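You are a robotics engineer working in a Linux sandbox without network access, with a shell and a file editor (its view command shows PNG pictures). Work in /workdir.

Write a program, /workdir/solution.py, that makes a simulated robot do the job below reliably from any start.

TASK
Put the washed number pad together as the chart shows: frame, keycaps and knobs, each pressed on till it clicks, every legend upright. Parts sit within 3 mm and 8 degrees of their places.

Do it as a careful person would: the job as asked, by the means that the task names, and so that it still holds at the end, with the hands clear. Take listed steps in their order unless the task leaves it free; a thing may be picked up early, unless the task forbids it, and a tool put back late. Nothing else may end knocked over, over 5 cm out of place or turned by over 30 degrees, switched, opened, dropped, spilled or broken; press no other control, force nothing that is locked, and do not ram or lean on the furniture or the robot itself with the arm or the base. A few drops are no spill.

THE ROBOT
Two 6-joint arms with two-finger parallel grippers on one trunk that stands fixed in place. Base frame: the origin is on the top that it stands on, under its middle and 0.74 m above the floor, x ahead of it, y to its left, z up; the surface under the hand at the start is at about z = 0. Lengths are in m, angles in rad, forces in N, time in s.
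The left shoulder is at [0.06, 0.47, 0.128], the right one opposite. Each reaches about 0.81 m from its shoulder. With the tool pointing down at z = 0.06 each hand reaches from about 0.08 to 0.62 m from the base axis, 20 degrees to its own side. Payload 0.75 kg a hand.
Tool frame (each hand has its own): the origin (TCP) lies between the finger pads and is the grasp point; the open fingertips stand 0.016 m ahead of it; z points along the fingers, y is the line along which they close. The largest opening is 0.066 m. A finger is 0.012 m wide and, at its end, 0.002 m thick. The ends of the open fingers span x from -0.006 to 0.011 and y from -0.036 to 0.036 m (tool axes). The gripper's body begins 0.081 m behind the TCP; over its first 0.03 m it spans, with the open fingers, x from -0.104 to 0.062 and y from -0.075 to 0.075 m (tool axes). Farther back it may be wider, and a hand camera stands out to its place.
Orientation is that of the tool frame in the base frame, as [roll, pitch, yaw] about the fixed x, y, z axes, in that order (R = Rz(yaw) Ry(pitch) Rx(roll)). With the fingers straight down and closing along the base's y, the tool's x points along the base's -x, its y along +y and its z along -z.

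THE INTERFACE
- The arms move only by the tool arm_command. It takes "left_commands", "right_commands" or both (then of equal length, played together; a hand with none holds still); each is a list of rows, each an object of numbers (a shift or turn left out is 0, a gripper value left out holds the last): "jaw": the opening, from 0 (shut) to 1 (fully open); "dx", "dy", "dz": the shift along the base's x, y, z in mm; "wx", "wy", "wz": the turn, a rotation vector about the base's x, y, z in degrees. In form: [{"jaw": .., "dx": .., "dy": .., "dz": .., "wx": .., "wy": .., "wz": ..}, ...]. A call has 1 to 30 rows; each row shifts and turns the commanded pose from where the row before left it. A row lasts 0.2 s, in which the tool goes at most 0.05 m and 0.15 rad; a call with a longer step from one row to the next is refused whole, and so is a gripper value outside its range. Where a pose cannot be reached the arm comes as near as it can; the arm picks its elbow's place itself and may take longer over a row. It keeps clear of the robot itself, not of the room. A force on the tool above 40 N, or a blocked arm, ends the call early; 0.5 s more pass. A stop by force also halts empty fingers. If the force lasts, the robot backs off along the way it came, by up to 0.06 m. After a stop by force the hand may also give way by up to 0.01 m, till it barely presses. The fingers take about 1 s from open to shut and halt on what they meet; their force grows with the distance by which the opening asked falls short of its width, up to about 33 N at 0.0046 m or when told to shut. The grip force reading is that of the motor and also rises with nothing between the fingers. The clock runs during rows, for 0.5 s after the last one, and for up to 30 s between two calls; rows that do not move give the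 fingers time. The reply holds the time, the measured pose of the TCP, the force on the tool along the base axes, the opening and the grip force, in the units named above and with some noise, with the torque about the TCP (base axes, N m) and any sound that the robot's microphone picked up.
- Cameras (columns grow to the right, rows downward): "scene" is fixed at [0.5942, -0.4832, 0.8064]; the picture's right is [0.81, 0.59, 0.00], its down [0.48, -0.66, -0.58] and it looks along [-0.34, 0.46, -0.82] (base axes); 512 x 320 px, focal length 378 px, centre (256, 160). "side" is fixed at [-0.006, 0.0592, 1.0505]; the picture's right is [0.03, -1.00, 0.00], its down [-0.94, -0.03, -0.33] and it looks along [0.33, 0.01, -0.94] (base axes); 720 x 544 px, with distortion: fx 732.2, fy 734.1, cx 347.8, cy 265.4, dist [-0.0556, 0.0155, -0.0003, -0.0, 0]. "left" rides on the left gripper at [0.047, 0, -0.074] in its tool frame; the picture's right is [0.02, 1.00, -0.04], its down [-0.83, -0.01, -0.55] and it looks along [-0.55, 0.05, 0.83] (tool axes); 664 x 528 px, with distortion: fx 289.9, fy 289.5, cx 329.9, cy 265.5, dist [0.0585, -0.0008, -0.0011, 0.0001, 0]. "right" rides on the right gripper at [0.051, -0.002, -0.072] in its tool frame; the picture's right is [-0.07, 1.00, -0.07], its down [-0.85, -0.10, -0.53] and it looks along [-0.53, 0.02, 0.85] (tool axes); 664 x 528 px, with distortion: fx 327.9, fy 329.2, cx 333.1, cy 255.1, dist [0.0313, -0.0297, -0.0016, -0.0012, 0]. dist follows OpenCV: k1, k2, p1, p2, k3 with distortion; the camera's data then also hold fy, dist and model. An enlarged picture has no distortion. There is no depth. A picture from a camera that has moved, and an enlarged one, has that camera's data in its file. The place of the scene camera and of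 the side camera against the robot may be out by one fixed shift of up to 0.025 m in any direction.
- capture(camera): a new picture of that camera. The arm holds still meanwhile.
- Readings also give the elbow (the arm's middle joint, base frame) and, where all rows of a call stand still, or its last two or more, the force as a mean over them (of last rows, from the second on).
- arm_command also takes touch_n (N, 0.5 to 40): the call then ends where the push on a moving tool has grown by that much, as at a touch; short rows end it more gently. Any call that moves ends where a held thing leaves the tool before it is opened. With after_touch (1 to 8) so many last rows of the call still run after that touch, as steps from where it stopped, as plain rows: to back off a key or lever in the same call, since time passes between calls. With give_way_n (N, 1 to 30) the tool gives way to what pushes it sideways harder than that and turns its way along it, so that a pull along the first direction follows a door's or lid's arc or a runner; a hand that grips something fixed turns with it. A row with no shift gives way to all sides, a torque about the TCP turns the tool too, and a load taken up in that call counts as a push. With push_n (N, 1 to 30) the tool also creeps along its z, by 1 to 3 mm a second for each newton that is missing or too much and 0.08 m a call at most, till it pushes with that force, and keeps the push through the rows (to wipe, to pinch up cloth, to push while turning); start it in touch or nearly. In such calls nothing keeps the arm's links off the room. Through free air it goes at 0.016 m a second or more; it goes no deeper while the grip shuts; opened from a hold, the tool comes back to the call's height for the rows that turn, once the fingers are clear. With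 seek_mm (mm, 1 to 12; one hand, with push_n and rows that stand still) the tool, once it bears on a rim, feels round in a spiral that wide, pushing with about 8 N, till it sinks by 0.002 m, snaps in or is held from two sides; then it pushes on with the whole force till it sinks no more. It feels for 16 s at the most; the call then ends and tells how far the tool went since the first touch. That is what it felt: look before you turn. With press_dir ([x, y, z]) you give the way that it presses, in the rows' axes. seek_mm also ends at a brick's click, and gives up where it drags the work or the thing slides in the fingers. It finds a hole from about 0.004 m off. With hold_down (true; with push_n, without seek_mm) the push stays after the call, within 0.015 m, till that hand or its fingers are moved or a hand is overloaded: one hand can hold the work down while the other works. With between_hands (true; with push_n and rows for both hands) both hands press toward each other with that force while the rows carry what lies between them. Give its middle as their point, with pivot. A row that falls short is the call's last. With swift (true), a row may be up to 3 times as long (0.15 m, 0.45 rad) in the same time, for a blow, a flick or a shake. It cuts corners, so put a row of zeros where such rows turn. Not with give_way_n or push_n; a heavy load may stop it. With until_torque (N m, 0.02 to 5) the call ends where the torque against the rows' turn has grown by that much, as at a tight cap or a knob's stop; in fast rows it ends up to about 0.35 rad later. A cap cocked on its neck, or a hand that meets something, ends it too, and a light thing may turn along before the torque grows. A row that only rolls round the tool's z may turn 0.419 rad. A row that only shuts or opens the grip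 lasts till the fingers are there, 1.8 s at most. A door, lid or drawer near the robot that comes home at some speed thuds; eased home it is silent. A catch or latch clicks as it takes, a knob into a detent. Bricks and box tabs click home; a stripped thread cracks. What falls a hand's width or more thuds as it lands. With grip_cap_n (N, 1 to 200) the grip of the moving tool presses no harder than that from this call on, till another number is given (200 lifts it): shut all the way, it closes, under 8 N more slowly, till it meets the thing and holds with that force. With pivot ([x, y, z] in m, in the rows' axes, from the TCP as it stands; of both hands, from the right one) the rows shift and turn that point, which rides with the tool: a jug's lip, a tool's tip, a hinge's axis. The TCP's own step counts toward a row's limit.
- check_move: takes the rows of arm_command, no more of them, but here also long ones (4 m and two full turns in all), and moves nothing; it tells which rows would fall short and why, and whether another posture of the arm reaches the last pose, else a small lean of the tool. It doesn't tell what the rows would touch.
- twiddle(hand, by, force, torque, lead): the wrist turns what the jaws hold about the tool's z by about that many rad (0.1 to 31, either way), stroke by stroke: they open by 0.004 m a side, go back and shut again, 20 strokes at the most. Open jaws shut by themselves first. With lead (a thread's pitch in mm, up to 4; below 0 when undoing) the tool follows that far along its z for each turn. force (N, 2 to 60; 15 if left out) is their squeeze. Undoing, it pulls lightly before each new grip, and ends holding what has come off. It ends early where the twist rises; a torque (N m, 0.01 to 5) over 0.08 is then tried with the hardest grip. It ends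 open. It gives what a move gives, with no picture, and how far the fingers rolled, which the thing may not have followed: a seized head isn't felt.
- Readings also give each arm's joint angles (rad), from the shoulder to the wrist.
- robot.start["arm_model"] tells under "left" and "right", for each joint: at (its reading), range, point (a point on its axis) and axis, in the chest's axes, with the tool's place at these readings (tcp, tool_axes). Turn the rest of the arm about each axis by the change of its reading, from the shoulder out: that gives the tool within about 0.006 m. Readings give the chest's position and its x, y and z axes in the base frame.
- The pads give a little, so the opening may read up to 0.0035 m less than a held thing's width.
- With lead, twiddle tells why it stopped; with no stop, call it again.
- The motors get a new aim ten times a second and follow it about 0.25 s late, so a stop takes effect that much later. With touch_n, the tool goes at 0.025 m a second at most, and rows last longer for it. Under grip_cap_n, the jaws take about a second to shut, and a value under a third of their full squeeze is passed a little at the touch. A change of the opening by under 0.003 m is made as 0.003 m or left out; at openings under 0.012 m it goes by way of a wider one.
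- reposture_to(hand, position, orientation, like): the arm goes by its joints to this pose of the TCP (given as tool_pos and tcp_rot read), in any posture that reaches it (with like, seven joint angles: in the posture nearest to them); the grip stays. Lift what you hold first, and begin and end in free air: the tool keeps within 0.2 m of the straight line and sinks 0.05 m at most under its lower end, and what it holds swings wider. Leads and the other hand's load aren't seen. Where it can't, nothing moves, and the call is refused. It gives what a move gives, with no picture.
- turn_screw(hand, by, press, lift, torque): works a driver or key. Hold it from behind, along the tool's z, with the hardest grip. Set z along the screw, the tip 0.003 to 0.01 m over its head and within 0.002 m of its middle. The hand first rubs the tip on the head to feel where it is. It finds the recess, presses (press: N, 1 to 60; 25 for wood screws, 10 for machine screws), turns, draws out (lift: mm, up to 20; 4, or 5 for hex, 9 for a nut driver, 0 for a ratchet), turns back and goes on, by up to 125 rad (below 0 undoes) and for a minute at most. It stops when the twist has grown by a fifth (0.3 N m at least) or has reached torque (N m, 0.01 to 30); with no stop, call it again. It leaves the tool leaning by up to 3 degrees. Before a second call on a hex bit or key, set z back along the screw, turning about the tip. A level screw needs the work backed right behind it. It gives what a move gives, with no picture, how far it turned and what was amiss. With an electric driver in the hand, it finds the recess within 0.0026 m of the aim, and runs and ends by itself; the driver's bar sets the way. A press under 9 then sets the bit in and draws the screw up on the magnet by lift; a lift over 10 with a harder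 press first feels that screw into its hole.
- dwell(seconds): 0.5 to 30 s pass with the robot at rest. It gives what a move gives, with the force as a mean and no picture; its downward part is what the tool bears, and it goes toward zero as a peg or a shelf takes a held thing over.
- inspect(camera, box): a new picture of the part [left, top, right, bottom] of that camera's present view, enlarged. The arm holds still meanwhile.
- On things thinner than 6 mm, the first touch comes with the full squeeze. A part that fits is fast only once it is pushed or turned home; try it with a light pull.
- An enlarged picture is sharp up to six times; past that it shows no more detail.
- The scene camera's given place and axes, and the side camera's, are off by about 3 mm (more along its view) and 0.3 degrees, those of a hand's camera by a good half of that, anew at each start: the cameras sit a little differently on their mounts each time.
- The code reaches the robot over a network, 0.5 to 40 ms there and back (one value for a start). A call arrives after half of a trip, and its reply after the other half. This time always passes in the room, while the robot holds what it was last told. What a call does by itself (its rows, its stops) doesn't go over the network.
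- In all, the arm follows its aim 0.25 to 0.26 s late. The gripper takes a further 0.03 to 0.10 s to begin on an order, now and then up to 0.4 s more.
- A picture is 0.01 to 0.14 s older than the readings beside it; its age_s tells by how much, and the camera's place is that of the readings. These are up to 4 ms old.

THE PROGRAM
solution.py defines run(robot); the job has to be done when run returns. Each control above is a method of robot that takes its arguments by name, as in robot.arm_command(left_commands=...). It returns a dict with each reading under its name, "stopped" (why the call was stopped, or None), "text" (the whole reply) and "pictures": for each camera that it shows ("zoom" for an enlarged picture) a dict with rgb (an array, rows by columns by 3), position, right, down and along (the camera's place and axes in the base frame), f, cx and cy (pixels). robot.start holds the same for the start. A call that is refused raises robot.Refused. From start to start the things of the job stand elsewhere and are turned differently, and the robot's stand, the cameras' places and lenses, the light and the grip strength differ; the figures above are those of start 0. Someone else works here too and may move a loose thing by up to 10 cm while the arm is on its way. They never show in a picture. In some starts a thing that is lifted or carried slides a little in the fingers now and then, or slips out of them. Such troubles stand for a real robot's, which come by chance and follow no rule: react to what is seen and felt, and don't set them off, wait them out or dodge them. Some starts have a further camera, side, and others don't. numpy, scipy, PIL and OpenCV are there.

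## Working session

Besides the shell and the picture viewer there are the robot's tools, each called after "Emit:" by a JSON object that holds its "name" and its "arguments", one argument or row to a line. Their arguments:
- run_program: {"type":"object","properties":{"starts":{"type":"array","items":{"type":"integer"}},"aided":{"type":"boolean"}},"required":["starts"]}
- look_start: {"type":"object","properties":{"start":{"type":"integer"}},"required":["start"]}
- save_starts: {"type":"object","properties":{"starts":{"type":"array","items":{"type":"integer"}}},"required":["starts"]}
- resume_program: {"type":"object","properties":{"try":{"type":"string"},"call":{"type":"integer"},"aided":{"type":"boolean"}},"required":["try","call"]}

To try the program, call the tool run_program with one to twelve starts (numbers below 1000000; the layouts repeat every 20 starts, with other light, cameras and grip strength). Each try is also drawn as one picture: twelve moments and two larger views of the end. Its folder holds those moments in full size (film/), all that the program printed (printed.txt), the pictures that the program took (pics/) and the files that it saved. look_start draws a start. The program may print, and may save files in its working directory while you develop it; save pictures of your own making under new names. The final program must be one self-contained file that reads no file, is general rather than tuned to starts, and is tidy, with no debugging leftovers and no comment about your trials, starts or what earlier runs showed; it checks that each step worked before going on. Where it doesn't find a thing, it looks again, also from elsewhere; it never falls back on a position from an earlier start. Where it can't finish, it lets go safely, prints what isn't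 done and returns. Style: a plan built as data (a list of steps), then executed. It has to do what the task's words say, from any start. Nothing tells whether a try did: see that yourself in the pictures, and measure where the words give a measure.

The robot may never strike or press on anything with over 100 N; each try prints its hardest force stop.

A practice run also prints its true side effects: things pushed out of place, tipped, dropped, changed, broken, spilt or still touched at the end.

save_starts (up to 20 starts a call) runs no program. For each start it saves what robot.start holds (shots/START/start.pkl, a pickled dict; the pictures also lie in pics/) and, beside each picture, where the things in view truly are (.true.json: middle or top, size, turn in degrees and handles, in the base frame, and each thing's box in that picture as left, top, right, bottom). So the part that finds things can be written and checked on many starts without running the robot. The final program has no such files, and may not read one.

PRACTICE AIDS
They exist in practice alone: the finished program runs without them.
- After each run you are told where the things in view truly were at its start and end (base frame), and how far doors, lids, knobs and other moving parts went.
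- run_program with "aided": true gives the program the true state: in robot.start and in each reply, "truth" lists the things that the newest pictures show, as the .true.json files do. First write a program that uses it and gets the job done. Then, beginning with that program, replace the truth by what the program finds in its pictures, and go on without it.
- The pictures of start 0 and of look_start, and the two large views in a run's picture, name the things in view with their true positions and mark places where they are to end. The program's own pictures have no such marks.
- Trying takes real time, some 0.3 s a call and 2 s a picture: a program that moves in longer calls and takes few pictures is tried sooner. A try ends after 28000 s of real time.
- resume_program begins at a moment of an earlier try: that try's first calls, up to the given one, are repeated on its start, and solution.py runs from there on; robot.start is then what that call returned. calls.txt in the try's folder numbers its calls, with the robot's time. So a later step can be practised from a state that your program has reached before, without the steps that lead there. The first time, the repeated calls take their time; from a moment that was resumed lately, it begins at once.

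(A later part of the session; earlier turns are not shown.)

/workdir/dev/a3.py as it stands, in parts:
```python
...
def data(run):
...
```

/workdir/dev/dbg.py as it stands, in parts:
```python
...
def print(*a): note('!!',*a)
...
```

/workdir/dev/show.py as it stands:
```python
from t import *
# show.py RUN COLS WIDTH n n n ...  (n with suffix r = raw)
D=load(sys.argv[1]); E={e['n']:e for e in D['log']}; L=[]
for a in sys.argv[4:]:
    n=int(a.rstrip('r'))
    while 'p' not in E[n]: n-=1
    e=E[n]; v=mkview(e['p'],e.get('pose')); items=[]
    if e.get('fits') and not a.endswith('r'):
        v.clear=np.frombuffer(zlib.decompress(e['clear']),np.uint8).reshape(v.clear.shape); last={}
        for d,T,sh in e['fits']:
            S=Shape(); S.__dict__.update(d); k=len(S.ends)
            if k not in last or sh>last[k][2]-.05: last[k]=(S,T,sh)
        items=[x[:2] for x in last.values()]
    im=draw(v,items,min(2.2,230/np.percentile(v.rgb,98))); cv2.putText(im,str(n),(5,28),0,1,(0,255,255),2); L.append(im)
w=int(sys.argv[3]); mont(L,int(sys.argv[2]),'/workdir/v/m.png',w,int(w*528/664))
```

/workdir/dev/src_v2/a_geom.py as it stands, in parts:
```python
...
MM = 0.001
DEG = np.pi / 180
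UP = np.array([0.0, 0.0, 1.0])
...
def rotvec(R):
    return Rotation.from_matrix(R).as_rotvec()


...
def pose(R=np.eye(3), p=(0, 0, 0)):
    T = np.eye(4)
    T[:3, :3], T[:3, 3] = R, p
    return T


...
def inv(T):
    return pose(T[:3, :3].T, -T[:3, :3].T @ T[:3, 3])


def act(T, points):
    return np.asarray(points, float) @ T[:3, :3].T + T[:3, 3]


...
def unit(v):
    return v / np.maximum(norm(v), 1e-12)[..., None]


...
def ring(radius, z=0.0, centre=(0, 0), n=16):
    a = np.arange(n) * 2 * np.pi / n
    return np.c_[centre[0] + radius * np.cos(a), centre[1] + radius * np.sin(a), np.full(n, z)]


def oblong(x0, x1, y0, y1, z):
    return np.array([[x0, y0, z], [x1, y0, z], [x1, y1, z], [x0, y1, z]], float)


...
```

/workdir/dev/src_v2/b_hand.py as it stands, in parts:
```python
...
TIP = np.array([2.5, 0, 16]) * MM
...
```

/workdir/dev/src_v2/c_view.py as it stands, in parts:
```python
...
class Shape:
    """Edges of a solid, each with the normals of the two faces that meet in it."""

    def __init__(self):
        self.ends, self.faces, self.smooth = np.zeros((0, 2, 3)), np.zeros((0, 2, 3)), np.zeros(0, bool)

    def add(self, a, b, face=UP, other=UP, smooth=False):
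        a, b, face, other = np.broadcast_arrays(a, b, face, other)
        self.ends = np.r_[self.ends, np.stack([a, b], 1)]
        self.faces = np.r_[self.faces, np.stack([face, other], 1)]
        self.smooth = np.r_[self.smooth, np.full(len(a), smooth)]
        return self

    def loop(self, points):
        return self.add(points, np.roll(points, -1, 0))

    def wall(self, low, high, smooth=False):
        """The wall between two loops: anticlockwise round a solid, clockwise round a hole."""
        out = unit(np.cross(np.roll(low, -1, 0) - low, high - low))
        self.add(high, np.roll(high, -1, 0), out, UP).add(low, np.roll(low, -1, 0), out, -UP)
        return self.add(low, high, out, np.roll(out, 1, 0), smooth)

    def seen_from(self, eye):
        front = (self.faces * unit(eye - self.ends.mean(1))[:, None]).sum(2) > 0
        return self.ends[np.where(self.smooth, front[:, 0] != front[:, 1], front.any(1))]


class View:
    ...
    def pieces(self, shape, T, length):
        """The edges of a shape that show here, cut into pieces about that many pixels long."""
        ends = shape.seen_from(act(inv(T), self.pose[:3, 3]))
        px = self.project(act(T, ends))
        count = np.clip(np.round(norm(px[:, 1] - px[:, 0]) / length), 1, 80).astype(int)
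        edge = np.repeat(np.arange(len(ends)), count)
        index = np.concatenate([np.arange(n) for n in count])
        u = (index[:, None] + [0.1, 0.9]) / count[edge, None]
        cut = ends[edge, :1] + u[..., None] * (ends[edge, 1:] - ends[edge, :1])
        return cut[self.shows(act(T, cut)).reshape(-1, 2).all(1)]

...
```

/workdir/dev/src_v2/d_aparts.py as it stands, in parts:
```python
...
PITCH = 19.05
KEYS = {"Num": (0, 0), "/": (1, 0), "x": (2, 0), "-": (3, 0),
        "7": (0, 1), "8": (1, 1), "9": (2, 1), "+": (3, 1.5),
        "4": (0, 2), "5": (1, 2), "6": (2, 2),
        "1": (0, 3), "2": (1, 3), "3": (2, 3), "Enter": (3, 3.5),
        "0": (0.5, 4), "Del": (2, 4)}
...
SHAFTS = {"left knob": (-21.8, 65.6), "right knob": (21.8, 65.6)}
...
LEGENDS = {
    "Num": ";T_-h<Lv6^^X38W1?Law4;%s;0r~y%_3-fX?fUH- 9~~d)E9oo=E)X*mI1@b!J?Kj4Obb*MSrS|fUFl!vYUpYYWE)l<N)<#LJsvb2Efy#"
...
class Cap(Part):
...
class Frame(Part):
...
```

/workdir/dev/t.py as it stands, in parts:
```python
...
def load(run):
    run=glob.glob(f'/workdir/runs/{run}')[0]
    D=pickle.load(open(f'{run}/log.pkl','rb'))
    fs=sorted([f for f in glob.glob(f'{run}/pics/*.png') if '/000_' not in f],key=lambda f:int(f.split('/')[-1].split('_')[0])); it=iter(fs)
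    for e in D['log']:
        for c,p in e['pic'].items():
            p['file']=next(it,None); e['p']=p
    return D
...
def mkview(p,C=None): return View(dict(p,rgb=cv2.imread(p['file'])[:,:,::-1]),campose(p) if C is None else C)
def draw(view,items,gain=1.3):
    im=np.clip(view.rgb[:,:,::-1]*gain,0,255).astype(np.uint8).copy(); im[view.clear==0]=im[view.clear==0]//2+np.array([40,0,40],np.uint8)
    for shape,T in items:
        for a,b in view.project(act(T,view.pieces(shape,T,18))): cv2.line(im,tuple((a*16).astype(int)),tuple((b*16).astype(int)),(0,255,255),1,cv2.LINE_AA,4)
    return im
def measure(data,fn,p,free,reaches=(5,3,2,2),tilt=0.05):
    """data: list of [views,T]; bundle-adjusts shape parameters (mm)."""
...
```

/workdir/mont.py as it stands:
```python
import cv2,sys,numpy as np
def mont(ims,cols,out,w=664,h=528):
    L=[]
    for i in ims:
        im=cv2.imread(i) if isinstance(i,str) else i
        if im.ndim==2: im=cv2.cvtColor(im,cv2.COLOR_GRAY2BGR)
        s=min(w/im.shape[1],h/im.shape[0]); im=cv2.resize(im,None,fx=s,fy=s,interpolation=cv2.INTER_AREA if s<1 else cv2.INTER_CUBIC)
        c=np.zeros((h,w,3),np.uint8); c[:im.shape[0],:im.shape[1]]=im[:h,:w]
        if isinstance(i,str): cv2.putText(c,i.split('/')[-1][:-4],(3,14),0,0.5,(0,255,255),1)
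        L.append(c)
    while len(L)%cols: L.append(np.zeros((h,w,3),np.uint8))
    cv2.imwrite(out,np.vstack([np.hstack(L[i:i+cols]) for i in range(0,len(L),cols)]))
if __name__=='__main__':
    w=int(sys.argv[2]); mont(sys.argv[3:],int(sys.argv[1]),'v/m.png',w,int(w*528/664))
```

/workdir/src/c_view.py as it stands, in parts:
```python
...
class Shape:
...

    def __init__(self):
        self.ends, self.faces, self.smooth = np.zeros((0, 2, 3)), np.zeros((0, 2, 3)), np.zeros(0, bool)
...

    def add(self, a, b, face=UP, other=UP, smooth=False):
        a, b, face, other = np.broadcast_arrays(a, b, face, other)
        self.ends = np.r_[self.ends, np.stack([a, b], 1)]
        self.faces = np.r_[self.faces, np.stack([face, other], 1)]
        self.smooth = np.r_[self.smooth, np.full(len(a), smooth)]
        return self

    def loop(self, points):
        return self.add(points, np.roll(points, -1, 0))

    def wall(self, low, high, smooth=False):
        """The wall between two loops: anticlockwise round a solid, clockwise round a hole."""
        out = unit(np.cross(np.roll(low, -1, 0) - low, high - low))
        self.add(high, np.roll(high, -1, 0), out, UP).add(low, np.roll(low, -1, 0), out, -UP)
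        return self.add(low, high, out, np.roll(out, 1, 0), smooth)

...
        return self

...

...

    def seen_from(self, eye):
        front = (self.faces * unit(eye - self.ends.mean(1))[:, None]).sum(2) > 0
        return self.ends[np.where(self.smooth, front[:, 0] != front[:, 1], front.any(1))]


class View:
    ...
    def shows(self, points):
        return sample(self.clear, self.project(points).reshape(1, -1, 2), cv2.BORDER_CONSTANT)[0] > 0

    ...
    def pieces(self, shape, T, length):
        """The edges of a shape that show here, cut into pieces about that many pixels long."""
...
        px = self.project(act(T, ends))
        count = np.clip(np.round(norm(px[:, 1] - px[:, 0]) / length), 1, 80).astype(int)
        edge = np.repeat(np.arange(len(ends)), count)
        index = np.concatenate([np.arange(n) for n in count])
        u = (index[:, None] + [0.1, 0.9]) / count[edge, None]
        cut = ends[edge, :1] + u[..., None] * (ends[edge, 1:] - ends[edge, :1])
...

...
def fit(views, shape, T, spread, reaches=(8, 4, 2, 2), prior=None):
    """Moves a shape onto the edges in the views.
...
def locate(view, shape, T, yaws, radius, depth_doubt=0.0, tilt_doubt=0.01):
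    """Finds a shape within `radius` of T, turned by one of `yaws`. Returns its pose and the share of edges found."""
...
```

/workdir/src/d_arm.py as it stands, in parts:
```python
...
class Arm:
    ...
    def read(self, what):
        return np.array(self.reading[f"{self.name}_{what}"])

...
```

```bash
cd /workdir && python3 - <<'EOF'
p='src/c_view.py'; s=open(p).read()
s=s.replace('''    """Edges of a solid, each with the normals of the two faces that meet in it."""

    def __init__(self):
        self.ends, self.faces, self.smooth = np.zeros((0, 2, 3)), np.zeros((0, 2, 3)), np.zeros(0, bool)
''','''    """Edges, each with the normals of the two faces that meet in it, and blocks that may hide them."""

    def __init__(self):
        self.ends, self.faces, self.smooth = np.zeros((0, 2, 3)), np.zeros((0, 2, 3)), np.zeros(0, bool)
        self.blocks = np.zeros((0, 2, 4, 3))
''')
s=s.replace('''    def seen_from(self, eye):''','''    def block(self, low, high):
        self.blocks = np.r_[self.blocks, [[low, high]]]
        return self

    def join(self, other, offset):
        self.blocks = np.r_[self.blocks, other.blocks + offset]
        return self.add(*np.swapaxes(other.ends + offset, 0, 1), *np.swapaxes(other.faces, 0, 1), other.smooth)

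    def hides(self, points, eye):
        low, high = self.blocks[:, 0], self.blocks[:, 1]
        sides = unit(np.cross(np.roll(low, -1, 1) - low, high - low))
        normals = np.concatenate([sides, np.broadcast_to([-UP, UP], (len(low), 2, 3))], 1)
        levels = (normals * np.concatenate([low, low[:, :1], high[:, :1]], 1)).sum(2) - 0.15 * MM
        rates = normals @ (eye - points).T + 1e-12
        crossings = (levels[..., None] - normals @ points.T) / rates
        return (np.where(rates < 0, crossings, 0).max(1, initial=0) < np.where(rates > 0, crossings, 1).min(1)).any(0)

    def seen_from(self, eye):''')
s=s.replace('''        ends = shape.seen_from(act(inv(T), self.pose[:3, 3]))
''','''        eye = act(inv(T), self.pose[:3, 3])
        ends = shape.seen_from(eye)
''')
s=s.replace('''        return cut[self.shows(act(T, cut)).reshape(-1, 2).all(1)]''','''        return cut[self.shows(act(T, cut)).reshape(-1, 2).all(1) & ~shape.hides(cut.mean(1), eye)]''')
open(p,'w').write(s)
EOF
cd dev; sed -i 's/S=Shape(); S.__dict__.update(d)/S=Shape(); S.__dict__.update(d)/' show.py; cat >> t.py <<'EOF'
def eview(e):
    v=mkview(e['p'],e.get('pose'))
    if 'clear' in e: v.clear=np.frombuffer(zlib.decompress(e['clear']),np.uint8).reshape(v.clear.shape).copy()
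    return v
def six(T): return np.r_[T[:3,3]/MM,rotvec(T[:3,:3])/DEG]
def unit_of(D): return [e['unit'] for e in D['log'] if 'unit' in e][0]
EOF
cat > d3.py <<'EOF'
from t import *
for run,n0 in (('013_start2',270),('013_start16',180)):
    D=load(run); u=unit_of(D); data=[]
    for e in D['log']:
        if e['n']>n0 and e.get('fits') and len(e['fits'][-1][0]['ends'])==76: data.append([[eview(e)],e['fits'][-1][1]])
    def fn(z,dx,dy,zs,rs,sx,sy,sz):
        F=Frame(u); S=Shape().join(F.shape,np.array([dx,dy,z])*u)
        for a,b,c,d in ((-48.55,-39.6,-57.4,81.4),(39.6,48.55,-57.4,81.4),(-48.55,48.55,-57.4,-49.05),(-48.55,48.55,49.05,81.4)): S.block(oblong(a+dx,b+dx,c+dy,d+dy,z)*u,oblong(a+dx,b+dx,c+dy,d+dy,z+7.6)*u)
        for key,(c,r) in KEYS.items(): S.loop((oblong(-sx,sx,-sy,sy,sz)+[(c-1.5)*PITCH,(2-r)*PITCH,0])*u)
        for c in SHAFTS.values(): S.loop(ring(rs,zs,c,8)*u)
        return S
    p=dict(z=.5,dx=0,dy=0,zs=18,rs=1.3,sx=3.3,sy=2.8,sz=6)
    for d in data: d[1]=locate(d[0][0],fn(**p),d[1],[0],4*MM,0.04)[0]
    p=measure(data,fn,p,['z','dx','dy','zs','rs','sx','sy'],(5,4,3,2,2))
    print([round(fit(d[0],fn(**p),d[1],np.array([.005]*3+[.02]*3),(2,))[1],2) for d in data])
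    mont([draw(d[0][0],[(fn(**p),d[1])]) for d in data[:1]+data[-3:]],2,f'/workdir/v/m_{run[-2:]}.png',830,660)
EOF
python3 d3.py
```

```text
{'z': 0.47, 'dx': -0.01, 'dy': -0.05, 'zs': 15.84, 'rs': 1.31, 'sx': 3.2, 'sy': 2.81} 0.24
[np.float64(0.94), np.float64(0.94), np.float64(0.97), np.float64(0.96), np.float64(0.96), np.float64(0.97), np.float64(0.97), np.float64(0.96), np.float64(0.84), np.float64(0.92), np.float64(0.82), np.float64(0.91)]
{'z': 0.38, 'dx': 0.19, 'dy': 0.0, 'zs': 16.97, 'rs': 1.34, 'sx': 3.28, 'sy': 2.8} 0.38
[np.float64(0.89), np.float64(0.88), np.float64(0.86), np.float64(0.88), np.float64(0.88), np.float64(0.87), np.float64(0.87), np.float64(0.88), np.float64(0.87), np.float64(0.88), np.float64(0.89), np.float64(0.79), np.float64(0.8), np.float64(0.86), np.float64(0.88), np.float64(0.86), np.float64(0.83), np.float64(0.83), np.float64(0.95), np.float64(0.92), np.float64(0.85)]
```

View /workdir/v/m_t2.png

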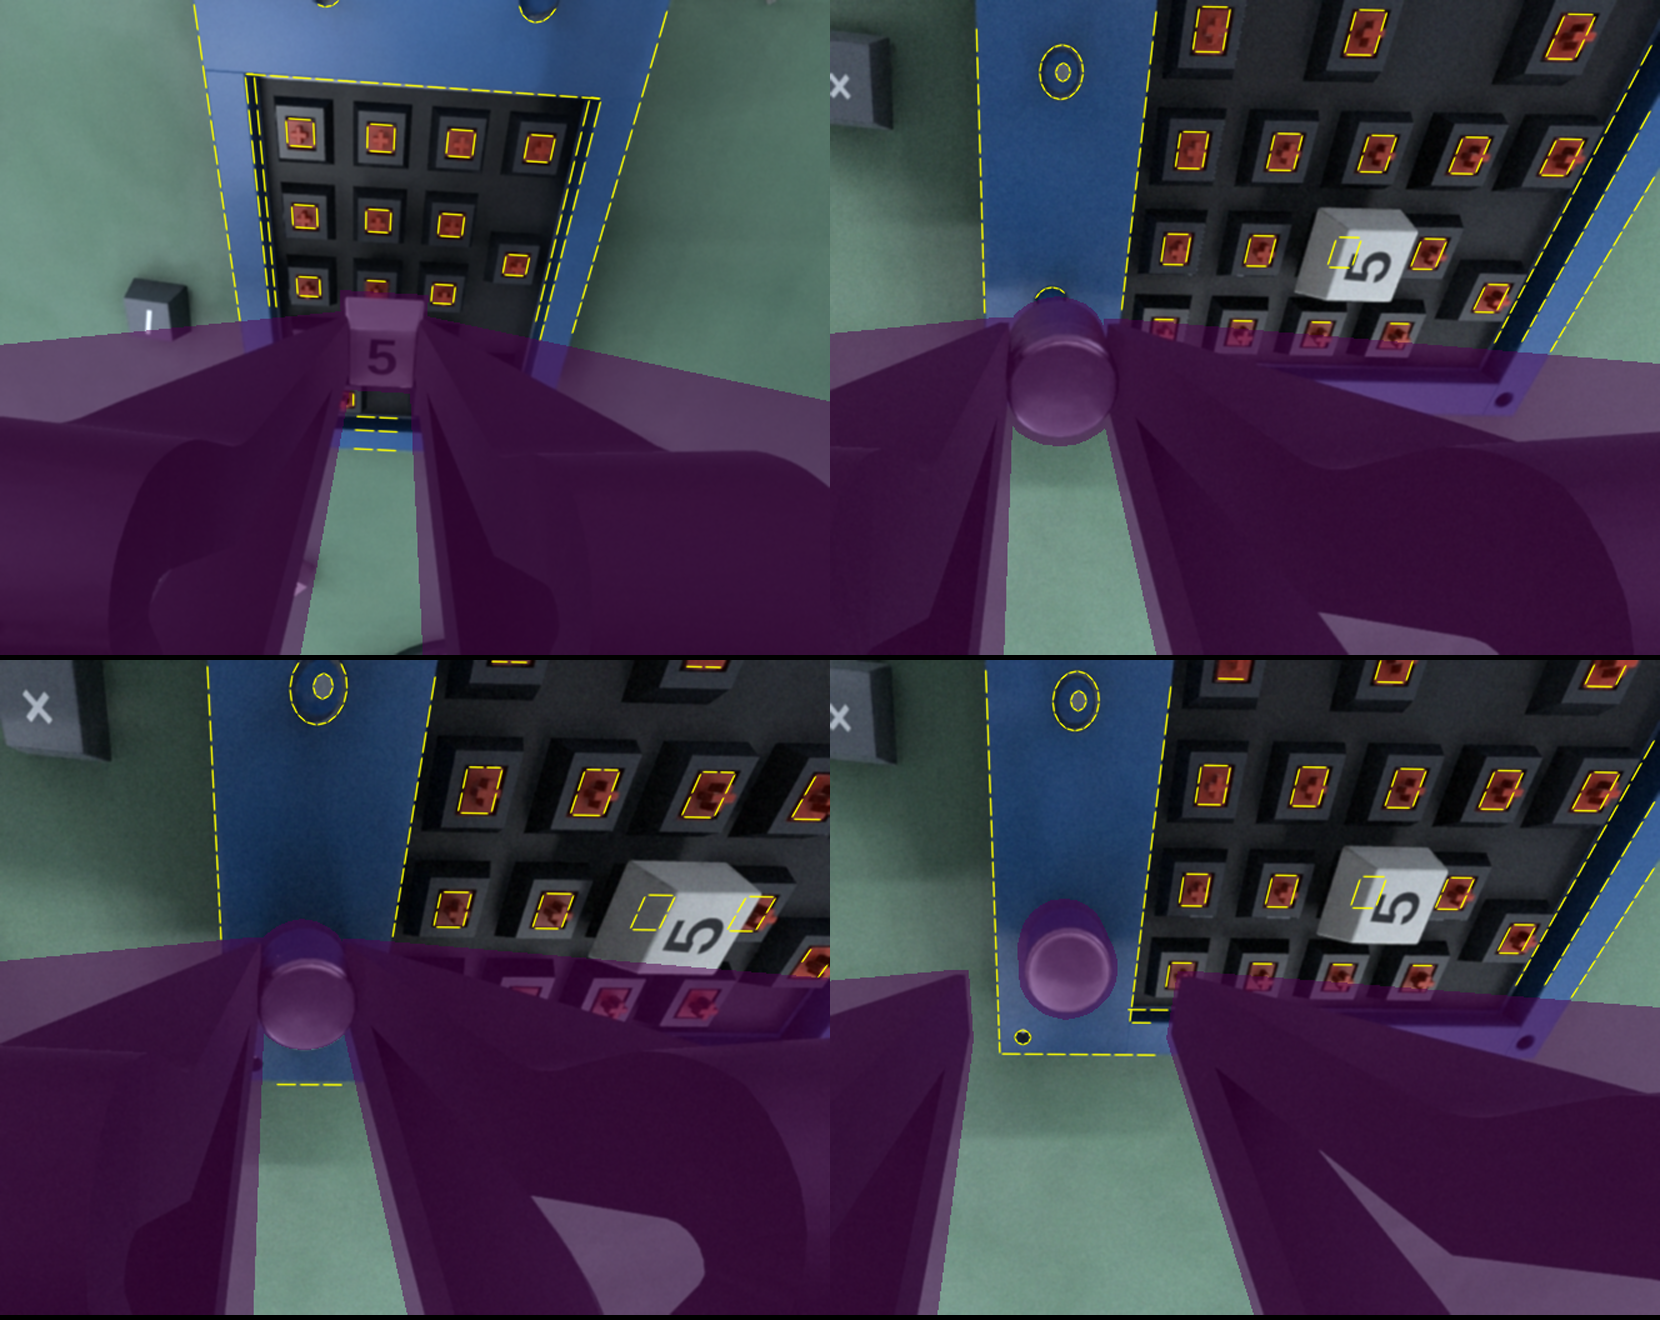

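```bash
cd /workdir/dev; cat > d4.py <<'EOF'
from t import *
L=[]
for run,ns,npad in (('013_start2',(323,332,335,352),353),('013_start16',(293,302,305,324),None)):
    D=load(run); u=unit_of(D); E={e['n']:e for e in D['log']}
    def fn(r,rt,h): 
        return Shape().wall(ring(r,0,n=32)*u,ring(rt,h,n=32)*u,True)
    p=dict(r=9,rt=8.9,h=13.5)
    data=[[[eview(E[n])],max(E[n]['fits'],key=lambda f:f[2])[1]] for n in ns]
    for d in data: d[1]=locate(d[0][0],fn(**p),d[1],[0],4*MM,0.04,0.002)[0]
    p=measure(data,fn,p,['rt','h'],(12,8,5,3,3),0.0005)
    for d,n in zip(data,ns):
        print(n,round(fit(d[0],fn(**p),d[1],np.array([.005]*3+[.0005]*3),(3,))[1],2),'in tool',(act(inv(E[n]['tool']),d[1][:3,3])-TIP)/MM,'z',d[1][2,3]/MM, [e['table'] for e in D['log'] if 'table' in e][0])
        L.append(draw(d[0][0],[(fn(**p),d[1])]))
    if npad:
        F=Frame(u); S=Shape().join(F.shape,np.array([0,0,.45])*u)
        for key,(c,r) in KEYS.items(): S.loop((oblong(-3.25,3.25,-2.8,2.8,6)+[(c-1.5)*PITCH,(2-r)*PITCH,0])*u)
        for c in SHAFTS.values(): S.loop(ring(1.3,16.5,c,8)*u)
        P,sh=locate(eview(E[npad]),S,E[npad]['fits'][-1][1],[0],4*MM,0.04); print(sh,act(inv(P),data[-1][1][:3,3])/u,'ray',unit(act(inv(P),data[-1][1][:3,3])-act(inv(P),data[-1][0][0].pose[:3,3])))
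mont(L,4,'/workdir/v/m.png',440,350)
EOF
python3 d4.py
```

```text
{'rt': 8.98, 'h': 14.24} 0.69
323 0.59 in tool [ 9.993 -3.101 28.534] z -5.1822783448884255 -0.006487116221979446
332 0.77 in tool [0.657 0.044 3.637] z 56.03592202636028 -0.006487116221979446
335 0.73 in tool [0.666 0.067 3.613] z 58.85196985862861 -0.006487116221979446
352 0.53 in tool [-0.232  0.92  33.693] z 21.806383765355978 -0.006487116221979446
0.8595505617977528 [-22.215  65.932   6.968] ray [-0.316 -0.054 -0.947]
{'rt': 8.97, 'h': 14.28} 0.41
293 0.62 in tool [-0.13  -1.197 43.615] z -13.551098381235487 -0.012861658027753086
302 0.81 in tool [0.568 0.164 3.895] z 49.6241661252166 -0.012861658027753086
305 0.88 in tool [0.585 0.179 3.818] z 33.92257261356519 -0.012861658027753086
324 0.78 in tool [-3.046  0.913 29.123] z 17.112618499176165 -0.012861658027753086
```

View /workdir/v/m.png

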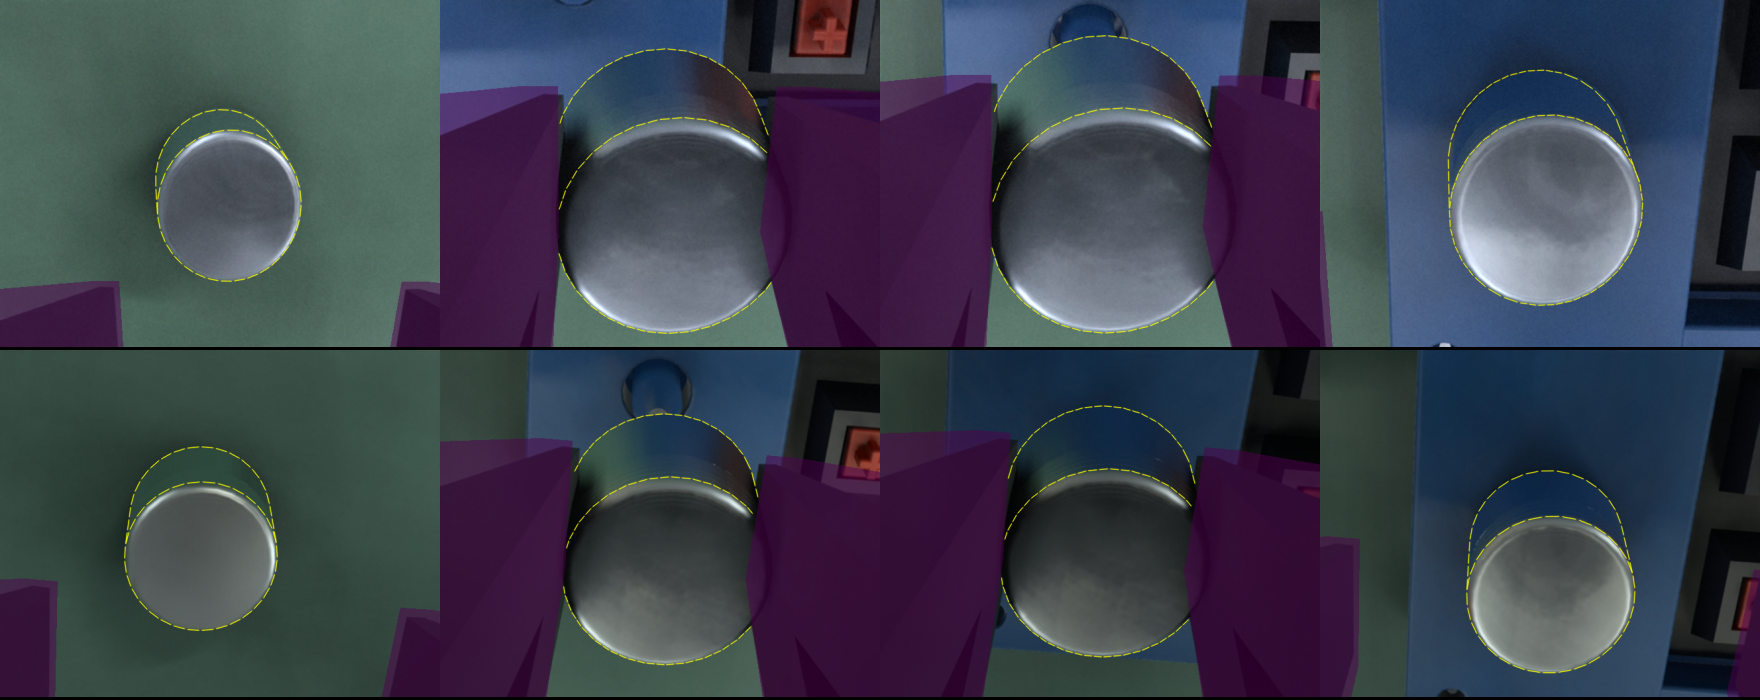

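```bash
cd /workdir/dev; cat > d5.py <<'EOF'
from t import *
for k in ('/','x','-','+','0','8'):
    P=np.vstack([np.frombuffer(base64.b85decode(t),np.int8).reshape(-1,2) for t in LEGENDS[k].split()])/20
    C=Cap(k,1e-3); print(k,'centre',(P.max(0)+P.min(0))/2,'size',np.ptp(P,axis=0),[round(float((C.ink*np.rot90(C.ink,r)).mean()),2) for r in (1,2)])
caps={k:Cap(k,1e-3) for k in KEYS}
print(sorted([(round(float(max((a.ink*np.rot90(b.ink,r)).mean() for r in range(4))),2),i,j) for i,a in caps.items() for j,b in caps.items() if i<j and a.stretch==b.stretch])[-6:])
for run in ('012_start2','012_start4'):
    D=load(run); u=unit_of(D)
    for e in D['log']:
        if e.get('fits') and e['tag'] in KEYS and len(e['fits'][0][0]['ends'])==12:
            C=Cap(e['tag'],u); v=eview(e)
            print(run[-1],e['n'],e['tag'],'gap %.0f'%(e['gap']/MM),[(len(d['ends']),round(float(s),2),round(float(C.read(v,T)[0]),2)) for d,T,s in e['fits']])
EOF
python3 d5.py
```

```text
/ centre [-0.025  0.575] size [3.05 8.95] [-0.01, 0.84]
x centre [-0.075  0.875] size [4.35 4.35] [0.4, 0.12]
- centre [-0.125  2.15 ] size [5.85 1.3 ] [0.17, -0.05]
+ centre [0.05  0.875] size [4.5  4.65] [0.33, 0.25]
0 centre [-0.1   0.55] size [5.8 8.7] [0.23, 0.6]
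8 centre [-0.05  0.6 ] size [6.  8.7] [0.16, 0.34]
[(0.74, '5', '6'), (0.75, '2', '3'), (0.77, '5', '8'), (0.77, '6', '9'), (0.78, '6', '8'), (0.85, '3', '8')]
2 257 5 gap 29 [(12, 0.94, 0.92), (45, 0.89, 0.96)]
2 267 5 gap 14 [(12, 0.86, 0.9), (45, 0.66, 0.9)]
2 270 5 gap 14 [(12, 0.91, 0.89), (45, 0.75, 0.9)]
2 287 5 gap 32 [(12, 0.9, 0.92), (45, 0.81, 0.95)]
2 293 5 gap 29 [(12, 0.9, 0.95), (45, 0.95, 0.96)]
2 301 5 gap 14 [(12, 0.79, 0.87), (12, 0.49, 0.81), (12, 0.42, 0.76), (45, 0.66, 0.88)]
2 304 5 gap 14 [(12, 0.47, 0.36), (12, 0.81, 0.87), (45, 0.67, 0.87)]
2 316 5 gap 32 [(12, 0.9, 0.95), (45, 0.91, 0.96)]
2 325 5 gap 40 [(12, 0.85, 0.95), (45, 0.9, 0.96)]
2 331 4 gap 29 [(12, 0.92, 0.92), (34, 0.85, 0.95)]
2 340 4 gap 14 [(12, 0.86, 0.91), (34, 0.78, 0.91)]
2 343 4 gap 14 [(12, 0.6, 0.56), (12, 0.45, 0.81), (12, 0.24, 0.03), (34, 0.51, 0.83), (34, 0.38, 0.77), (34, 0.54, 0.81), (34, 0.56, 0.81)]
2 352 4 gap 33 [(12, 0.88, 0.88), (34, 0.71, 0.89)]
2 356 4 gap 29 [(12, 0.94, 0.89), (34, 0.75, 0.9)]
2 364 4 gap 14 [(12, 0.81, 0.83), (34, 0.68, 0.83)]
2 367 4 gap 14 [(12, 0.42, 0.18), (12, 0.33, 0.01), (12, 0.27, 0.01), (34, 0.51, 0.9), (34, 0.38, 0.83), (34, 0.3, 0.68), (34, 0.6, 0.9)]
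2 380 4 gap 32 [(12, 0.7, 0.93), (12, 0.72, 0.95), (12, 0.71, 0.93), (34, 0.9, 0.96)]
2 392 4 gap 40 [(12, 0.83, 0.92), (34, 0.8, 0.96)]
2 398 Enter gap 29 [(12, 0.99, 0.67), (92, 0.95, 0.7), (92, 0.95, 0.7), (92, 0.95, 0.7)]
2 466 Enter gap 29 [(12, 0.97, 0.72), (92, 0.96, 0.76), (92, 0.96, 0.76), (92, 0.95, 0.76)]
2 534 Enter gap 29 [(12, 0.99, 0.81), (92, 0.95, 0.86)]
2 544 Enter gap 13 [(12, 0.71, 0.78), (12, 0.43, 0.46), (12, 0.43, 0.32), (92, 0.86, 0.85)]
2 547 Enter gap 13 [(12, 0.87, 0.8), (92, 0.9, 0.84)]
2 560 Enter gap 33 [(12, 0.95, 0.88), (92, 0.94, 0.89)]
4 186 5 gap 29 [(12, 0.91, 0.93), (45, 0.9, 0.97)]
4 195 5 gap 14 [(12, 0.88, 0.89), (45, 0.79, 0.89)]
4 198 5 gap 14 [(12, 0.86, 0.89), (45, 0.71, 0.89)]
4 209 5 gap 33 [(12, 0.21, 0.19), (12, 0.14, -0.01), (12, 0.45, 0.07), (45, 0.2, 0.19), (45, 0.33, 0.02), (45, 0.43, 0.01)]
4 597 4 gap 28 [(12, 0.82, 0.89), (34, 0.66, 0.89)]
4 608 4 gap 14 [(12, 0.8, 0.9), (12, 0.45, 0.87), (12, 0.64, 0.84), (34, 0.73, 0.9)]
4 611 4 gap 14 [(12, 0.83, 0.89), (34, 0.78, 0.9)]
4 627 4 gap 33 [(12, 0.95, 0.88), (34, 0.75, 0.9)]
4 630 4 gap 29 [(12, 0.94, 0.9), (34, 0.75, 0.92)]
4 640 4 gap 14 [(12, 0.79, 0.89), (12, 0.43, 0.86), (12, 0.32, 0.62), (34, 0.79, 0.9)]
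4 643 4 gap 14 [(12, 0.77, 0.88), (12, 0.49, 0.88), (12, 0.62, 0.85), (34, 0.79, 0.89)]
4 665 4 gap 33 [(12, 0.91, 0.88), (34, 0.74, 0.9)]
4 668 4 gap 29 [(12, 0.92, 0.89), (34, 0.74, 0.91)]
4 678 4 gap 14 [(12, 0.71, 0.88), (12, 0.45, 0.79), (12, 0.42, 0.74), (34, 0.75, 0.9)]
4 681 4 gap 14 [(12, 0.78, 0.89), (12, 0.54, 0.85), (12, 0.45, 0.89), (34, 0.78, 0.9)]
4 701 4 gap 33 [(12, 0.96, 0.86), (34, 0.76, 0.88)]
4 705 Enter gap 29 [(12, 0.95, 0.89), (92, 0.97, 0.92)]
4 714 Enter gap 14 [(12, 0.81, 0.84), (92, 0.9, 0.85)]
4 717 Enter gap 14 [(12, 0.83, 0.85), (92, 0.88, 0.86)]
4 731 Enter gap 33 [(12, 0.54, -0.13), (12, 0.55, -0.01), (12, 0.39, -0.02), (92, 0.47, 0.46), (92, 0.44, 0.75), (92, 0.29, 0.62)]
```

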